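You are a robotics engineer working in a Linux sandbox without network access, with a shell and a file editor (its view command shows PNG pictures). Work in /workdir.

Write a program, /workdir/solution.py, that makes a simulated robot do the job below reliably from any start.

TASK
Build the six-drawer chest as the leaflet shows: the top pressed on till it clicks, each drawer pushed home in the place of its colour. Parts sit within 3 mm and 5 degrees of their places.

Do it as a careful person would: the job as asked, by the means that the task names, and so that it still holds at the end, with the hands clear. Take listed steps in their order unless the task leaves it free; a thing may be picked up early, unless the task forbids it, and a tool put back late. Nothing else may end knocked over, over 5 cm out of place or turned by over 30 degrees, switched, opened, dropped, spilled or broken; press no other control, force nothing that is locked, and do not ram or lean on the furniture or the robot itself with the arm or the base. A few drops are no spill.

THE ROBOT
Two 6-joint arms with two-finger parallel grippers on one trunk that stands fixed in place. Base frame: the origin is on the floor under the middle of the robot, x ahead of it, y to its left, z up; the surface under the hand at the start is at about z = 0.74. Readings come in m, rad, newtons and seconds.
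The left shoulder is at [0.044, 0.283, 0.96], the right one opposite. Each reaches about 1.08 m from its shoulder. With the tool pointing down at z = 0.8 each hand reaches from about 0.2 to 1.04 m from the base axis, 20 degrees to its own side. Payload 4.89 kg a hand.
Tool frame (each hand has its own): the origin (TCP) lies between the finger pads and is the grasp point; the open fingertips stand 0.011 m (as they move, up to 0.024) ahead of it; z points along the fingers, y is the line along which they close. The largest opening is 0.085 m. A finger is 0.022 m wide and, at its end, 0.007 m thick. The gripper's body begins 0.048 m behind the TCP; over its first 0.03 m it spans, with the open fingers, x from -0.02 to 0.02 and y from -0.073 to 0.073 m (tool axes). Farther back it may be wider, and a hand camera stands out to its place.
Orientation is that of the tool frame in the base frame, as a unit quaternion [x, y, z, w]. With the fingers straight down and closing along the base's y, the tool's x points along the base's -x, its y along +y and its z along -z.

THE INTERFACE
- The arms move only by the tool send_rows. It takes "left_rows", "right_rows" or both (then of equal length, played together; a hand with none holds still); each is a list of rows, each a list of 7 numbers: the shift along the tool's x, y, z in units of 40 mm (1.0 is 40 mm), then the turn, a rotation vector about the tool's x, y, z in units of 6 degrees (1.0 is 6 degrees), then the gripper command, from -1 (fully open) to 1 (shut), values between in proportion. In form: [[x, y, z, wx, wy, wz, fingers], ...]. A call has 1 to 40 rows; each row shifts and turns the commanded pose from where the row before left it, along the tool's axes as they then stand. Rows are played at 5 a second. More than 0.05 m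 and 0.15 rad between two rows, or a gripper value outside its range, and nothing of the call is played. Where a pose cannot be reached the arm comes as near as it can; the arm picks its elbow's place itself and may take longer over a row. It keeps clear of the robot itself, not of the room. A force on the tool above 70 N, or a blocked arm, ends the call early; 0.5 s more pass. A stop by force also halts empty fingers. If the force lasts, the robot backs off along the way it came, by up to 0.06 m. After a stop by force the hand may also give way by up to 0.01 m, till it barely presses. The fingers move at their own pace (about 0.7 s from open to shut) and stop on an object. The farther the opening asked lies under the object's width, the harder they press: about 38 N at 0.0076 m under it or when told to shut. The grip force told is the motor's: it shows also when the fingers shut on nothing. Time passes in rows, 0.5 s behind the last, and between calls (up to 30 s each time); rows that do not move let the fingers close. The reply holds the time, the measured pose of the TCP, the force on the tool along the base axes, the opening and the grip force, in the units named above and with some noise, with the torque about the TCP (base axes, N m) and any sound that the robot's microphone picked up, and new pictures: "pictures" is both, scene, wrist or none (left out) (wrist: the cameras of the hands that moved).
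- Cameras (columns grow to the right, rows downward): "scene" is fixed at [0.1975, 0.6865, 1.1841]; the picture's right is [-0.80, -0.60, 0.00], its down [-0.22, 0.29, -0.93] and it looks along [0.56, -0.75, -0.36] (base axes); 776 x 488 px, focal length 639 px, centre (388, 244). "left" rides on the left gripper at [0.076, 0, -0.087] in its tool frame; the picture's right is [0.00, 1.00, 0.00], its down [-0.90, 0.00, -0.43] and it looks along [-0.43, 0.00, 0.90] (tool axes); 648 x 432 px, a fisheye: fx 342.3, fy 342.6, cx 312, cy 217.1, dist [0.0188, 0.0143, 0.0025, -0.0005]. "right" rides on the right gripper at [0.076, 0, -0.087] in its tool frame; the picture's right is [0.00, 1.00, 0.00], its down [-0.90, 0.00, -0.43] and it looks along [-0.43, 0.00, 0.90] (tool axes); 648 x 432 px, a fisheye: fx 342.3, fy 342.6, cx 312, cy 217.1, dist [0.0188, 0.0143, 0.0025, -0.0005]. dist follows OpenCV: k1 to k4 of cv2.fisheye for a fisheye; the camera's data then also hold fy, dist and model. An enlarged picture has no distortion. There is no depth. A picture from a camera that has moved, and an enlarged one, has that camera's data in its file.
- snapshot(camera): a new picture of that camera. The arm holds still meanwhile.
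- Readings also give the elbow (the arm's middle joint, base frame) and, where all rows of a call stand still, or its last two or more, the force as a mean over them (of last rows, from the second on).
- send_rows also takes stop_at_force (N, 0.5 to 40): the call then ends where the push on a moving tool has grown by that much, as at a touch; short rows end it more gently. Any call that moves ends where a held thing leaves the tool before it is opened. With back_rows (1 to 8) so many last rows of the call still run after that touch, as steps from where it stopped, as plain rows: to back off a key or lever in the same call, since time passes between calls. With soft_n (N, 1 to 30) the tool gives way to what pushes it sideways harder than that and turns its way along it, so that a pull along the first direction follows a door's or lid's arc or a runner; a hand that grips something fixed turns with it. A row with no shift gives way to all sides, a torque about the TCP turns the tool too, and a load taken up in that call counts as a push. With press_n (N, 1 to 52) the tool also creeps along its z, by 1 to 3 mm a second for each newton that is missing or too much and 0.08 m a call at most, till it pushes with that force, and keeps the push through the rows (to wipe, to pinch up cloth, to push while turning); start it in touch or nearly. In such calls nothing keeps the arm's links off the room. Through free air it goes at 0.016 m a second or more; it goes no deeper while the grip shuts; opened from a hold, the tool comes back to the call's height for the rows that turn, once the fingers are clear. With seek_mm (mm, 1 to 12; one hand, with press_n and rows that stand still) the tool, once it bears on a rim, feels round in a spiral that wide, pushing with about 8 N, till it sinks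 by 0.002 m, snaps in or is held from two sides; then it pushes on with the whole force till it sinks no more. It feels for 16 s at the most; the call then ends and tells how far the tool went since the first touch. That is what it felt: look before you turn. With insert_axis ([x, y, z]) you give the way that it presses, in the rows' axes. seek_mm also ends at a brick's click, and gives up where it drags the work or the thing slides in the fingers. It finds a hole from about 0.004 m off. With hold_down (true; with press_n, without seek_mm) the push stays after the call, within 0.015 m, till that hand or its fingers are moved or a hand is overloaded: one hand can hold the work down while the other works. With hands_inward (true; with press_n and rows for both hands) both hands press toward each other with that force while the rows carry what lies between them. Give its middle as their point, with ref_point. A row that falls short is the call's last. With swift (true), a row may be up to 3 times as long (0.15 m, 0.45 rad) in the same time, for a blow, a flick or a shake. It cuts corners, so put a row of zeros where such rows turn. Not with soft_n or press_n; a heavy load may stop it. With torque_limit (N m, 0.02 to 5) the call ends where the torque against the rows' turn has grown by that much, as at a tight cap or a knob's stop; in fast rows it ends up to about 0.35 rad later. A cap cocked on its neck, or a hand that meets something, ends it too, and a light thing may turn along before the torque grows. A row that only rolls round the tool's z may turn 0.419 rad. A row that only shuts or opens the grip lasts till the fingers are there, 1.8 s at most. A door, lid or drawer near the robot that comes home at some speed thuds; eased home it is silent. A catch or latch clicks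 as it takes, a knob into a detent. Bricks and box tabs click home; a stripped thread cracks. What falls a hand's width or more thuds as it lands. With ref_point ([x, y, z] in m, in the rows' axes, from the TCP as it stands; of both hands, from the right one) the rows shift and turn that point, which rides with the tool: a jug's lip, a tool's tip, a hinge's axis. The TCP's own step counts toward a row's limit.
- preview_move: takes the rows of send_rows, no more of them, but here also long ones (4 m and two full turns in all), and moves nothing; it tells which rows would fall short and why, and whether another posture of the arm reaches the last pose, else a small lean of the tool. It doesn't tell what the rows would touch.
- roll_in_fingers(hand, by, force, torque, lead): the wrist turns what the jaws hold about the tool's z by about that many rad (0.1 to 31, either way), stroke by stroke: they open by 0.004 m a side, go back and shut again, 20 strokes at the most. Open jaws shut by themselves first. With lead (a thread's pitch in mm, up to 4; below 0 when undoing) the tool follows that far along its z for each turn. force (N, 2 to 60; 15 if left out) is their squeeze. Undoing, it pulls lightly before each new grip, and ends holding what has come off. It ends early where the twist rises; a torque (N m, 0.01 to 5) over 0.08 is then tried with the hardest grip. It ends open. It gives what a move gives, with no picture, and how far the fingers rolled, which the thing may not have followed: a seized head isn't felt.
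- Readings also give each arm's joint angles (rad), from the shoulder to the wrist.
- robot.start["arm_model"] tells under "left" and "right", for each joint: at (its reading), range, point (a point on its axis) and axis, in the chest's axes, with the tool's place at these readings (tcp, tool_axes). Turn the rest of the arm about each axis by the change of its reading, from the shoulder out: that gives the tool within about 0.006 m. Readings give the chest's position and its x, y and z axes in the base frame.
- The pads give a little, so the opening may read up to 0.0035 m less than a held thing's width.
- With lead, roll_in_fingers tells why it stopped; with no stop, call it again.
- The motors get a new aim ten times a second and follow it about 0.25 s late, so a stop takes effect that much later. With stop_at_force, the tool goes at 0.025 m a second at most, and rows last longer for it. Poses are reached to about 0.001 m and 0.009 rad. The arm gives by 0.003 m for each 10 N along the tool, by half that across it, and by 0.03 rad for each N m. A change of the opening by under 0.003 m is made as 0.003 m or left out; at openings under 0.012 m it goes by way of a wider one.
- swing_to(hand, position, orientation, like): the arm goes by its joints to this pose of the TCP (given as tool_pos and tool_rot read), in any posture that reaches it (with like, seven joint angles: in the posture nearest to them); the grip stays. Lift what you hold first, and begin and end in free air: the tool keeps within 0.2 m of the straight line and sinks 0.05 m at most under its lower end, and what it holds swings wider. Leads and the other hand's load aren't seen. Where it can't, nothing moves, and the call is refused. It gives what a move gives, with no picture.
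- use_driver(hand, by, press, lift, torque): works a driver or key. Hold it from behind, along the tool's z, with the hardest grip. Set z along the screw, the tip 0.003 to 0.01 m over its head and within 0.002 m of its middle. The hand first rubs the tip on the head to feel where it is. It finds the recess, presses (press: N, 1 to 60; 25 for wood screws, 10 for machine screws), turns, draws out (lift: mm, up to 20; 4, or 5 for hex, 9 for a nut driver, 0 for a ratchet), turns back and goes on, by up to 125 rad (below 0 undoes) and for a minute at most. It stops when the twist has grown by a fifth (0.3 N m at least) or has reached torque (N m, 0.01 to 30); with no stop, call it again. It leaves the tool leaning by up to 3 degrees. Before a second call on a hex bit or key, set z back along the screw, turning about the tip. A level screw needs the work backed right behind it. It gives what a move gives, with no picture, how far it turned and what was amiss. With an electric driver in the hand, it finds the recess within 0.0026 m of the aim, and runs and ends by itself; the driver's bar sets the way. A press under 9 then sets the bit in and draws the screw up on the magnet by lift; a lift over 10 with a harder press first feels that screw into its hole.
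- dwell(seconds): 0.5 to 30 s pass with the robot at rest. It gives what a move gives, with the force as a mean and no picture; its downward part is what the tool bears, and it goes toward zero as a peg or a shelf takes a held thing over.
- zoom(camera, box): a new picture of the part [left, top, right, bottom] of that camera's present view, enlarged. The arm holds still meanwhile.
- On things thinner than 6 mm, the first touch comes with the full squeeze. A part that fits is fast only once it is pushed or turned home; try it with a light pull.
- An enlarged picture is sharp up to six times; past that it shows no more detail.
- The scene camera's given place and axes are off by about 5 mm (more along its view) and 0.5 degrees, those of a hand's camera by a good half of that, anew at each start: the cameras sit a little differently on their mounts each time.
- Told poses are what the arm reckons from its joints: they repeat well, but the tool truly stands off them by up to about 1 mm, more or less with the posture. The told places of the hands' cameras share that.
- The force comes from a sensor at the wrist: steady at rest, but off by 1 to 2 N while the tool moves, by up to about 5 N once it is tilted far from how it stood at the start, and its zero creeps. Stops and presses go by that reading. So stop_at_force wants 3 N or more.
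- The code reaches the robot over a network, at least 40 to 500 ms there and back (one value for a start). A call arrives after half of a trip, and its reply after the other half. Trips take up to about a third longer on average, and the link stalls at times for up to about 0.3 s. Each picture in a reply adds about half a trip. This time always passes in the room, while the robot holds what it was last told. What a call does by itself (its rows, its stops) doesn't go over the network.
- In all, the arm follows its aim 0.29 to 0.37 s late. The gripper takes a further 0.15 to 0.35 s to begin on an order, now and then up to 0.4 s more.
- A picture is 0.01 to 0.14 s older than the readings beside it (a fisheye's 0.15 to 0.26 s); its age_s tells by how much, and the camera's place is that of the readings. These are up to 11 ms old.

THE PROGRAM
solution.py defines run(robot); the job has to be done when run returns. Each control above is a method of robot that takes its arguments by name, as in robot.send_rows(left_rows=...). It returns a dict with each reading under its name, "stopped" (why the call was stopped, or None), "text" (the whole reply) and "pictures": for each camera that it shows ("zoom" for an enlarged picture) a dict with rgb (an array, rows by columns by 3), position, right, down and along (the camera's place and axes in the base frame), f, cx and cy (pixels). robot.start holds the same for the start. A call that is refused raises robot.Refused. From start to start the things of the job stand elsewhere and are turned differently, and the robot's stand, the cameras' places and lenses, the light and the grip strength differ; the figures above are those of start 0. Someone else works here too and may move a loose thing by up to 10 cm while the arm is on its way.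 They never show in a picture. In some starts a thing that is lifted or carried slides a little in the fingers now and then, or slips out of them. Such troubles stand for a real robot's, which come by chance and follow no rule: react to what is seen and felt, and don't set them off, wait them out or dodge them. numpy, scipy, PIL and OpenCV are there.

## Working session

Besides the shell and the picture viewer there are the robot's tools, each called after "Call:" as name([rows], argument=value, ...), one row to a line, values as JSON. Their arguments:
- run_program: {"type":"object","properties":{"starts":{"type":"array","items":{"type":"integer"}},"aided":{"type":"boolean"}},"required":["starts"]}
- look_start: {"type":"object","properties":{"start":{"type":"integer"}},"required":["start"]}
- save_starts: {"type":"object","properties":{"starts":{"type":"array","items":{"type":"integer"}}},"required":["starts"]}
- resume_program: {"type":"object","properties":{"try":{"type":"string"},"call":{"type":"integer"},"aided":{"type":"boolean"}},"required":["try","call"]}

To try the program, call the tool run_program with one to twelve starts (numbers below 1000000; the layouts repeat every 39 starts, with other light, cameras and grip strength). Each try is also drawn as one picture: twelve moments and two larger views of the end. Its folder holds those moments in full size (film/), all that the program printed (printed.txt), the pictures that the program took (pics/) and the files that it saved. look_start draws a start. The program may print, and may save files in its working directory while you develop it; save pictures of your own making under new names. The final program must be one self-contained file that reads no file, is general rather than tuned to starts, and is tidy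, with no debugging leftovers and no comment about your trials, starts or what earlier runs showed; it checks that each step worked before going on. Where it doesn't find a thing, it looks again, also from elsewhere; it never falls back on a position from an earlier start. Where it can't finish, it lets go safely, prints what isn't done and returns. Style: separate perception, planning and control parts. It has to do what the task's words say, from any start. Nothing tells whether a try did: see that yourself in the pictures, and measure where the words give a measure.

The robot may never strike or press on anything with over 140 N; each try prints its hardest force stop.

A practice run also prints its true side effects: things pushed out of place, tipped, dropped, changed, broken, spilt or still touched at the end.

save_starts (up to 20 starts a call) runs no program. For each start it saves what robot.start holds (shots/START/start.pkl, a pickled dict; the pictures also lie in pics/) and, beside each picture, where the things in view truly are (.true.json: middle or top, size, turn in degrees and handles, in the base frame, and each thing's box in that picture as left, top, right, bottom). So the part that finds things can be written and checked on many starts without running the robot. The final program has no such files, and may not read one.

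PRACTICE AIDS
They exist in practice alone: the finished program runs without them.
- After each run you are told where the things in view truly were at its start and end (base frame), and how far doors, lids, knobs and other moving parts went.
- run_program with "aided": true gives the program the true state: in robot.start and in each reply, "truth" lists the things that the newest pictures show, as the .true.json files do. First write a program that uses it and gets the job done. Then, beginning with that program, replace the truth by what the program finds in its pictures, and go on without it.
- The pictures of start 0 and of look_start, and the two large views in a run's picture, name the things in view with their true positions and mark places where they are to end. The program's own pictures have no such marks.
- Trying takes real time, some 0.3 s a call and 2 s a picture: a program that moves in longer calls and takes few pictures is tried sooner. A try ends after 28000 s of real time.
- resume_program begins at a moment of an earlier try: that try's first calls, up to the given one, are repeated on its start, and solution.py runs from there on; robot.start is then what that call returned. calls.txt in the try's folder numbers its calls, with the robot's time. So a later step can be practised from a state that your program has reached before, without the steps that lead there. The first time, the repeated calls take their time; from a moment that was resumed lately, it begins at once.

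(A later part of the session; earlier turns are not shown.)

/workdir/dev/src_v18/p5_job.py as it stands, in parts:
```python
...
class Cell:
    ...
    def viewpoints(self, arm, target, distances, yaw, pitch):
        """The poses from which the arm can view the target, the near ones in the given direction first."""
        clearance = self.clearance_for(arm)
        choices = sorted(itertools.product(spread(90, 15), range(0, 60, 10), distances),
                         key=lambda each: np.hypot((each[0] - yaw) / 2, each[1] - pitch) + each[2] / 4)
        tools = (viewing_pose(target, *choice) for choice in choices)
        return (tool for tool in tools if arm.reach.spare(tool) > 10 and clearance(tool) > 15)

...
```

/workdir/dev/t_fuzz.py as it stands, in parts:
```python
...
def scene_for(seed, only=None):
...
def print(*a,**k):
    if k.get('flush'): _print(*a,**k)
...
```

```bash
cd /workdir && cat dev/t_plan.py; cat > dev/t_view.py <<'EOF'
NO_MAIN=1; NO_FUZZ=1
exec(open('/workdir/dev/t_fuzz.py').read())
import builtins; print=builtins.print
b,step,part,start=scene_for(3,'upright'); sc=b.scene; sc.surveyed=False; sc.parts=[]
for x in (1000,1050,1112,1150,1200):
  for y in (-100,77,300):
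    print(x,y,[[len(list(b.cell.viewpoints(arm,np.array([x,y,750.]),[d],0,0))) for d in (360,440,520)] for arm in b.cell.arms.values()])
EOF
OMP_NUM_THREADS=1 python3 dev/t_view.py
```

```text
"""dry run of the build on true scenes, with a kinematic robot and no pictures"""
exec(open('/workdir/dev/fake.py').read())
import traceback
def debug_reply(*a): pass
def debug_draw(*a): pass
def checkpoint(*a): pass
LOG=[]; STOP_AT_TROUBLE=True
def debug_print(*a): LOG.append(' '.join(map(str,a)))
Handler.still_there=lambda s,a,p: True
Handler.measure=lambda s,*a,**k: True
def so(s,arm,part,step):
    out=float(offset(s.at(step.seat),part.pose)[0]@step.outward)
    if part.seat is None and part.shape in (UPRIGHT,BACK): out=10.
    out*=out>2
    s.cell.go_to_view(arm,part.centre+np.array((-45,0,0))*np.abs(step.outward[0]),260,-20*arm.side,20)
    part.seat=step.seat@pose(out*step.outward*(out>2)); s.scene.move_frame(s.scene.frame.pose); return out
Builder.standing_out=so
Arm.press=lambda s,*a,**k: setattr(s,"clicks",s.clicks+1)
def grasp(self,part,grip):
    self.command=1-2*grip.width/FULL_OPENING; self.set_opening(grip.width); self.grip=grip; self.taken_from=part.pose; self.hold(part); return True
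Arm.grasp=grasp
_md=Handler.move_drawer
def md(s,*a):
    p=_md(s,*a); NOTE.append(p and 'moved(%.0f,%.0f)'%tuple((p.centre-s.scene.frame.pose[:3,3])[:2])); return p
Handler.move_drawer=md
_ho=Handler.hand_over
def ho(s,g,goals):
    NOTE.append('%s>'%g.hand[0]); return _ho(s,g,goals)
Handler.hand_over=ho
_dt=detour
def detour(*a,**k):
    r=_dt(*a,**k); NOTE.append('detour%s'%(r and len(r))); return r
def dry(start, change=None):
    global NOTE
    t=time.time(); r=FakeRobot(start); b=Builder(r); cell=b.cell; sc=true_scene(start); NOTE=[]
    if sc.frame is None: sc.frame=Body(FRAME,pose(np.mean([p.pose[:3,3] for p in sc.parts if p.shape is UPRIGHT],0)-(34,222,0)))
    sc.colours=[['yellow','blue'],['blue','red'],['red','yellow']]; sc.surveyed=True; sc.datum=sc.frame.pose
    sc.leaflet=LEAFLET.at(sc.frame.pose@shift(176,-220,24)); sc.note_homes()
    if change: change(sc)
    cell.scene=b.scene=b.handler.scene=sc
    try:
        for step in leaflet_steps(sc.colours):
            LOG.clear(); b.carry_out(step)
        [b.carry_out(s) for s in leaflet_steps(sc.colours)[9:]]; b.stand_down()
        print(start,len(sc.parts),'ok',round(r.t),'s',round(time.time()-t),NOTE,flush=True); return True
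    except Trouble as e:
        print(start,len(sc.parts),'FAIL',step.title,e,NOTE,[l for l in LOG if 'ease' in l][:3],flush=True)
if __name__=='__main__' and 'NO_MAIN' not in globals():
    for start in map(int,sys.argv[1:] or range(20)): dry(start)
1000 -100 [[0, 5, 11], [0, 10, 16]]
1000 77 [[0, 12, 19], [0, 3, 8]]
1000 300 [[0, 16, 22], [0, 0, 1]]
1050 -100 [[0, 3, 9], [0, 9, 13]]
1050 77 [[0, 8, 14], [0, 2, 6]]
1050 300 [[0, 13, 20], [0, 0, 2]]
1112 -100 [[0, 0, 7], [0, 5, 10]]
1112 77 [[0, 4, 11], [0, 0, 5]]
1112 300 [[0, 6, 15], [0, 0, 1]]
1150 -100 [[0, 0, 4], [0, 3, 7]]
1150 77 [[0, 2, 8], [0, 0, 3]]
1150 300 [[0, 4, 10], [0, 0, 0]]
1200 -100 [[0, 0, 3], [0, 0, 6]]
1200 77 [[0, 0, 6], [0, 0, 3]]
1200 300 [[0, 2, 10], [0, 0, 0]]
```

```bash
cd /workdir && wc -l src/*.py
```

```text
    68 src/dbg.py
   159 src/p0_geometry.py
   221 src/p1_shapes.py
   623 src/p2_perception.py
   456 src/p3_planning.py
   142 src/p4_control.py
   252 src/p5_job.py
   272 src/p6_handle.py
   272 src/p7_build.py
  2465 total
```

```bash
cd /workdir && cat src/p0_geometry.py src/p1_shapes.py
```

```text
"""Builds the six-drawer chest from its kit, in the order of the leaflet.

Lengths are in millimetres, angles in degrees, forces in newtons. A pose is a 4x4 matrix in the
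robot's base frame unless it is said to be relative to something else.

The parts of the program: geometry, the kit's and the gripper's shapes, perception, planning,
control, and the job itself.
"""
import copy
import functools
import itertools
from dataclasses import dataclass

import cv2
import numpy as np
from scipy.spatial.transform import Rotation


class Trouble(Exception):
    """A step did not work; the message says what was seen or felt."""


class Lost(Trouble):
    """A part is no longer in the fingers."""

    def __init__(self, name, hand, last_pose):
        super().__init__(f"the {name} slipped out of the {hand} hand")
        self.last_pose = last_pose


# ======================================================================================
# Geometry
# ======================================================================================

def pose(position=(0, 0, 0), rotation=np.eye(3)):
    matrix = np.eye(4)
    matrix[:3, :3], matrix[:3, 3] = rotation, position
    return matrix


def shift(x=0.0, y=0.0, z=0.0):
    return pose((x, y, z))


def turn(x=0.0, y=0.0, z=0.0):
    return pose(rotation=Rotation.from_rotvec([x, y, z], degrees=True).as_matrix())


def inverse(matrix):
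    return pose(-matrix[:3, 3] @ matrix[:3, :3], matrix[:3, :3].T)


def about(pivot, motion):
    """The motion, done about a pivot instead of the origin."""
    return pose(pivot) @ motion @ pose(-np.asarray(pivot, float))


def transform(matrix, points):
    return np.asarray(points, float) @ matrix[:3, :3].T + matrix[:3, 3]


def offset(start, end):
    """The shift and the rotation vector from one pose to another, in the axes of the first."""
    step = inverse(start) @ end
    return step[:3, 3], Rotation.from_matrix(step[:3, :3]).as_rotvec(degrees=True)


def unit(vectors):
    return vectors / (np.linalg.norm(vectors, axis=-1, keepdims=True) + 1e-9)


def heading(matrix):
    return np.degrees(np.arctan2(matrix[1, 0], matrix[0, 0]))


def wrap(angle):
    return (angle + 180) % 360 - 180


def spread(half_width, step):
    """Evenly spaced values about zero."""
    count = int(round(half_width / step))
    return np.arange(-count, count + 1) * float(step)


def grid(*values):
    """All combinations of the values, one to a row."""
    return np.array(list(itertools.product(*values)), float)


def tool_pose(point, yaw, pitch):
    """Fingers down at the point, leaning by pitch toward the direction yaw and closing across it."""
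    return pose(point) @ turn(z=yaw) @ turn(y=180 - pitch)


CORNER_SIGNS = grid((-1, 1), (-1, 1), (-1, 1))


class Boxes:
    """A set of oriented boxes."""

    def __init__(self, centres, axes, halves):
        self.centres, self.axes, self.halves = centres, axes, halves

    @staticmethod
    def spanning(spans):
        """Boxes given by their x, y and z ranges."""
        spans = np.array(spans, float).reshape(-1, 3, 2)
        return Boxes(spans.mean(2), np.tile(np.eye(3), (len(spans), 1, 1)), np.ptp(spans, axis=2) / 2)

    @staticmethod
    def joined(sets):
        sets = [Boxes.spanning([]), *sets]
        return Boxes(*(np.concatenate([getattr(boxes, field) for boxes in sets])
                       for field in ("centres", "axes", "halves")))

    def at(self, matrix):
        return Boxes(transform(matrix, self.centres), matrix[:3, :3] @ self.axes, self.halves)

    def corners(self):
        reach = np.einsum("nij,nkj->nki", self.axes, self.halves[:, None] * CORNER_SIGNS)
        return (self.centres[:, None] + reach).reshape(-1, 3)

    def distances(self, points):
        """A lower bound on how far each point lies outside all the boxes."""
        nearest = np.full(len(points), np.inf)
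        for centre, axes, half in zip(self.centres, self.axes, self.halves):
            nearest = np.minimum(nearest, (np.abs(axes.T @ (points - centre).T) - half[:, None]).max(0))
        return nearest

    def hide(self, points, eye):
        """Which of the points the boxes hide from the eye."""
        hidden = np.zeros(len(points), bool)
        rays = points - eye
        for centre, axes, half in zip(self.centres, self.axes, self.halves - 0.04):
            origin = (eye - centre) @ axes
            pace = 1 / (axes.T @ rays.T + 1e-9)
            first, second = (-half - origin)[:, None] * pace, (half - origin)[:, None] * pace
            enter, leave = np.minimum(first, second).max(0), np.maximum(first, second).min(0)
            hidden |= (enter < leave) & (enter > 0) & (enter < 1)
        return hidden

    def clearance(self, other, enough=60.0):
        """A lower bound on the distance to other boxes, by separating axes; negative on overlap."""
        between = other.centres[None] - self.centres[:, None]
        along = np.abs(np.einsum("mij,nmi->nmj", other.axes, between)) - other.halves
        near = along.max(2, initial=-np.inf) - np.linalg.norm(self.halves, axis=1)[:, None] < enough
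        mine, theirs = np.nonzero(near)
        if not len(mine):
            return enough
        own, foreign = self.axes[mine].swapaxes(1, 2), other.axes[theirs].swapaxes(1, 2)
        crossed = np.cross(own[:, :, None], foreign[:, None]).reshape(-1, 9, 3)
        axes = np.concatenate([own, foreign, crossed], 1)
        length = np.linalg.norm(axes, axis=2)
        gaps = (np.abs(axes @ between[mine, theirs][..., None])
                - np.abs(axes @ self.axes[mine]) @ self.halves[mine][..., None]
                - np.abs(axes @ other.axes[theirs]) @ other.halves[theirs][..., None])[..., 0]
        gaps = np.where(length > 1e-3, gaps / np.maximum(length, 1e-3), -np.inf)
        return min(gaps.max(1).min(), enough)
# ======================================================================================
# Shapes of the kit's parts and of the gripper
# ======================================================================================

def sharp_edges(spans, step=2.0):
    """Points along the edges of a union of boxes.

    Each row holds a point, the edge's direction, the normals of the two faces that meet there,
    and 1 where the edge is convex.
    """
    spans = np.sort(np.array(spans, float), axis=2)
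    low, high = spans[..., 0], spans[..., 1]
    axes = np.eye(3)
    rows = []
    for span, axis, ends in itertools.product(spans, range(3), itertools.product((0, 1), repeat=2)):
        across = [(axis + 1) % 3, (axis + 2) % 3]
        count = int(np.ptp(span[axis]) / step)
        points = np.zeros((count, 3))
        points[:, axis] = span[axis, 0] + (np.arange(count) + 0.5) / max(count, 1) * np.ptp(span[axis])
        points[:, across] = span[across, ends]
        sides = np.array([(a * axes[across[0]], b * axes[across[1]]) for a in (-1, 1) for b in (-1, 1)])
        probes = (points[:, None] + 0.03 * sides.sum(1))[:, :, None]
        filled = ((probes > low) & (probes < high)).all(3).any(2)
        for point, quarters in zip(points, filled):
            if quarters.sum() == 1:
                rows.append([*point, *axes[axis], *-sides[quarters.argmax()].ravel(), 1])
            elif quarters.sum() == 3:
                rows.append([*point, *axes[axis], *sides[quarters.argmin()].ravel(), 0])
    return np.unique(np.round(rows, 3), axis=0)


def both_sides(spans):
    """The boxes and their mirror images across y = 0."""
    return [(x, (side * y[0], side * y[1]), z) for x, y, z in spans for side in (-1, 1)]


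def corner_frames(boxes):
    """A pose at each corner of the boxes' larger faces, with x and y along the two edges."""
    frames = []
    for centre, half, signs in ((*box, signs) for box in zip(boxes.centres, boxes.halves) for signs in CORNER_SIGNS):
        for first, second in itertools.permutations(-np.diag(signs)[half > 14], 2):
            frames.append(pose(centre + signs * half, np.array([first, second, np.cross(first, second)]).T))
    return np.array(frames)


class Shape:
    """A kind of part.

    spans are its sharp-edged boxes and rounded those whose edges show less exactly in a picture;
    chamfered tells which points of the edges a chamfer takes away; hull stands for it in clearance
    checks; inner points lie in one plane and have its look, grey, white or tinted, from any side;
    marks are points and directions of edges that only one of its two ends has; pinches are boxes
    that the fingers can squeeze, each along one axis; half a turn about a symmetric axis changes nothing.
    """

    def __init__(self, name, spans, inner, rounded=(), hull=None, marks=(), chamfered=None, look="grey",
                 pinches=(), symmetric=()):
        self.name, self.look, self.pinches = name, look, pinches
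        self.solid = Boxes.spanning([*spans, *rounded])
        self.hull = Boxes.spanning(hull) if hull else self.solid
        self.inner = grid(*inner)
        self.centre = self.inner.mean(0)
        self.normal = 1.0 * (np.ptp(self.inner, axis=0) == 0)
        self.marks = np.array(marks, float).reshape(-1, 6)
        edges = sharp_edges(spans)
        if chamfered:
            edges = edges[~chamfered(edges[:, 0], np.abs(edges[:, 1]), edges[:, 2])]
        self.edges = np.vstack([edges[:, :6], self.marks])
        self.all_edges = np.vstack([self.edges, sharp_edges(rounded)[:, :6]]) if rounded else self.edges
        convex = edges[edges[:, 12] > 0]
        self.outline = convex[np.random.default_rng(0).permutation(len(convex))[:240]]
        self.corners = corner_frames(self.hull)
        self.half_turns = [about(self.hull.centres[0], turn(*180 * axis)) for axis in np.eye(3)]
        self.symmetries = [np.eye(4), *(self.half_turns[axis] for axis in symmetric)]

    def outer_edges(self, direction, depth):
        """The edges that lie within some depth of the end that points this way."""
        along = self.edges[:, :3] @ direction
        return self.edges[along > along.max() - depth]


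TABLE_HEIGHT = 740.0
BOARD_THICKNESS = 12.0
FLOOR = 10.0                        # top of the frame's base
POST_TOP = 130.0
POST_ROWS = (-65.8, 0.0, 65.8)
FRONT = -61.35                      # face of the front posts
COLUMNS = (32.9, -32.9)             # middles of the left and the right opening
RIB_TOPS = (48.0, 89.0)
SHELF_THICKNESS = 3.0
LIP = 5.0                           # hangs down from a shelf's front edge
RISER_HEIGHT = 12.0                 # shelves lie this high above the kit's board
RACK_HEIGHT = 20.0


def frame_shape():
    """The frame; its origin is under the middle of its base, and x points to its back."""
    posts, mouth = (FLOOR, POST_TOP), (FLOOR, POST_TOP - 2)
    base = ((-61.3, 61.3), (-79.8, 79.8), (0, FLOOR))
    spans, hull = [base], [base]
    for y, (outer, wide, narrow, inner) in itertools.product(
            POST_ROWS, ((FRONT, -52.7, -51.9, -45.85), (52.35, 49.7, 48.85, 42.85))):
        hull.append(((outer, inner), (y - 4.5, y + 4.5), posts))
        spans += [((outer, wide), (y - 4.5, y + 4.5), posts), ((wide, narrow), (y - 2.92, y + 2.92), mouth)]
        for side in (-1, 1):
            spans += [((wide, inner), (y + side * 2.92, y + side * 4.5), posts),
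                      ((narrow, inner), (y + side * 2.07, y + side * 2.92), mouth)]
    spans += both_sides([((48.35, 61.35), (75.75, 79.8), posts), ((48.35, 52.55), (70.3, 75.75), posts),
                         ((56.65, 61.35), (70.3, 75.75), posts)])
    pins_and_blocks = both_sides([((-59.8, -54.8), (63.3, 68.3), (POST_TOP, POST_TOP + 8)),
                                  ((-71, -62), (68, 89), (0, 8)), ((-62, -50), (80.3, 89), (0, 8)),
                                  ((62, 71), (68, 89), (0, 8)), ((50, 62), (80.3, 89), (0, 8))])
    hull += both_sides([((48.35, 61.35), (70.3, 79.8), posts)]) + pins_and_blocks
    return Shape("frame", spans, ((-45, 0, 45), (-55, -25, 25, 55), (FLOOR,)), pins_and_blocks, hull)


FRAME = frame_shape()

# The two kinds of plate have their origin in the middle of the lower edge and x along it.
UPRIGHT_BODY = ((-44, 44), (-4.5, 4.5), (1.3, 118))
UPRIGHT = Shape(
    "upright",
    [UPRIGHT_BODY, ((-50, 50), (-1.5, 1.5), (1.3, 118)), *(((-42.5, 42.5), (-9.5, 9.5), (z, z + 2.6)) for z in (34, 75))],
    inner=((-38, 0, 38), (0,), (50, 85, 112)), rounded=[((-48, 48), (-0.5, 0.5), (0, 1.3))], symmetric=[2],
    pinches=[(UPRIGHT_BODY, 1), (((-41, 41), (-9.5, 9.5), (34, 79)), 2)])
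BACK_SHEET = ((-75.5, 75.5), (-1.5, 1.5), (0, 118))
BACK = Shape("back sheet", [BACK_SHEET], inner=((-65, 0, 65), (0,), (50, 85, 112)),
             pinches=[(BACK_SHEET, 1)], symmetric=[0, 1, 2])

TOP_PLATE, HANDLE = ((-61.4, 61.4), (-79.8, 79.8), (0, 3)), ((-8.4, 5.6), (-40, 40), (26, 36))
TOP = Shape(
    "top", [TOP_PLATE], inner=((-50, 0, 50), (-68, -30, 30, 68), (3,)),
    rounded=[HANDLE, *both_sides([((-6.4, 3.6), (27, 37), (3, 26))])], pinches=[(HANDLE, 0), (TOP_PLATE, 2)],
    marks=[(-57.3 + 3 * np.cos(a), y + 3 * np.sin(a), z, -np.sin(a), np.cos(a), 0)
           for y in (-65.8, 65.8) for z in (0, 3) for a in np.radians(np.arange(0, 360, 30))])

# Shelves and drawers have their origin at the lower front edge of what slides in, and x to the back.
SHELF_PLATE, SHELF_LIP = ((0, 114), (-27.6, 27.6), (0, SHELF_THICKNESS)), ((0, 2), (-27.6, 27.6), (-LIP, 0))
SHELF = Shape(
    "shelf", [SHELF_PLATE, SHELF_LIP], pinches=[(SHELF_PLATE, 1), (SHELF_PLATE, 2), (SHELF_LIP, 0)],
    inner=((8, 40, 74, 106), (-20, 0, 20), (SHELF_THICKNESS,)), look="white",
    chamfered=lambda x, y, z: (x > 109) & (y > 23),
    marks=[(110 + 4 * t, side * (27.6 - 2.3 * t), z, 0.867, -side * 0.498, 0)
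           for side in (-1, 1) for z in (0, SHELF_THICKNESS) for t in (0.35, 0.5, 0.65)])
KNOB = ((-18.4, -2.4), (-9, 9), (13, 23))
DRAWER_BODY, DRAWER_FRONT = ((0, 112), (-26.9, 26.9), (0, 30)), ((-2.4, 0), (-29.75, 29.75), (0, 36))
DRAWER_BACK, DRAWER_SIDES = ((106, 112), (-26.9, 26.9), (3, 30)), both_sides([((0, 106), (24.4, 26.9), (3, 30))])
DRAWER = Shape(
    "drawer", [((0, 112), (-26.9, 26.9), (0, 3)), DRAWER_BACK, DRAWER_FRONT, *DRAWER_SIDES],
    inner=((6, 38, 72, 104), (-20, 0, 20), (22,)), rounded=[KNOB], hull=[DRAWER_BODY, DRAWER_FRONT, KNOB],
    look="tinted", chamfered=lambda x, y, z: (x > 107) & (y > 23),
    pinches=[(DRAWER_BODY, 1), (DRAWER_BODY, 2), *((side, 1) for side in DRAWER_SIDES)])
DRAWER_COLOURS = ("red", "yellow", "blue")
KIT = {DRAWER: 6, UPRIGHT: 3, BACK: 1, TOP: 1, SHELF: 4}

# The board, the racks and the risers, relative to the parts that come on them.
STANDS = {FRAME: [((-231, 109), (-430, 430), (-BOARD_THICKNESS, 0))],
          UPRIGHT: both_sides([((-30, 30), (5, 15), (0, RACK_HEIGHT))]),
          BACK: both_sides([((-41, 41), (2, 12), (0, RACK_HEIGHT))]),
          SHELF: [((18, 102), (-17, 17), (-RISER_HEIGHT, 0))]}
# The leaflet leans back on a stand; this is the space around it, relative to its drawing of the finished chest.
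LEAFLET = Boxes.spanning([((-42, 150), (-250, 190), (-70, 285))]).at(turn(y=28))


@dataclass(eq=False)
class Body:
    """One part, where it was last seen."""
    shape: Shape
    pose: np.ndarray
    colour: str = "grey"
    seat: np.ndarray = None         # its place relative to the frame, once it is built in

    @property
    def name(self):
        return self.shape.name if self.colour == "grey" else f"{self.colour} {self.shape.name}"

    @property
    def centre(self):
        return transform(self.pose, self.shape.centre)

    @property
    def hull(self):
        return self.shape.hull.at(self.pose)

    @property
    def solid(self):
        return self.shape.solid.at(self.pose)


def assembled(parts):
    """The shape of the frame with parts built in; of theirs, it has the edges that have no play."""
    shape = copy.copy(FRAME)
    shape.solid = Boxes.joined([FRAME.solid, *(part.shape.solid.at(part.seat) for part in parts)])
    for part in parts:
        if part.shape in (TOP, SHELF):
            edges = part.shape.edges[part.shape.edges[:, 4] > 0.999]
            shape.edges = np.vstack([shape.edges, edges + (*part.seat[:3, 3], 0, 0, 0)])
    return shape


FULL_OPENING = 85.2


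def fingertip(opening):
    """How far the fingertips stand ahead of the TCP; they swing on links of 57 mm."""
    return 57 * np.sqrt(1 - (opening / 114 - 0.096) ** 2) - 32.2


def gripper_boxes(opening):
    """The gripper with its camera and the wrist behind it, in the tool frame."""
    inner, tip = opening / 2, fingertip(opening)
    width = np.interp(opening, (0, 21, 59, 85), (63, 66, 70, 76))
    fingers = both_sides([((-11, 11), (inner, inner + 7.5), (tip - 6, tip)),
                          ((-11, 11), (inner, inner + 13.5), (tip - 38, tip - 6)),
                          ((-15, 15), (inner, inner + 22), (tip - 45, tip - 38)),
                          ((-20, 20), (inner, inner + 34), (-48, tip - 45))])
    return Boxes.spanning(fingers + [
        ((-20, 20), (-width, width), (-78, -48)), ((-32, 32), (-width, width), (-103, -78)),
        ((-40, 40), (-40, 40), (-182, -103)), ((-60, 60), (-60, 60), (-302, -182)),
        ((-58, -33), (-19, 19), (-122, -82)),
        ((63, 102), (-16, 16), (-118, -81)), ((30, 63), (-16, 16), (-118, -97))])
```

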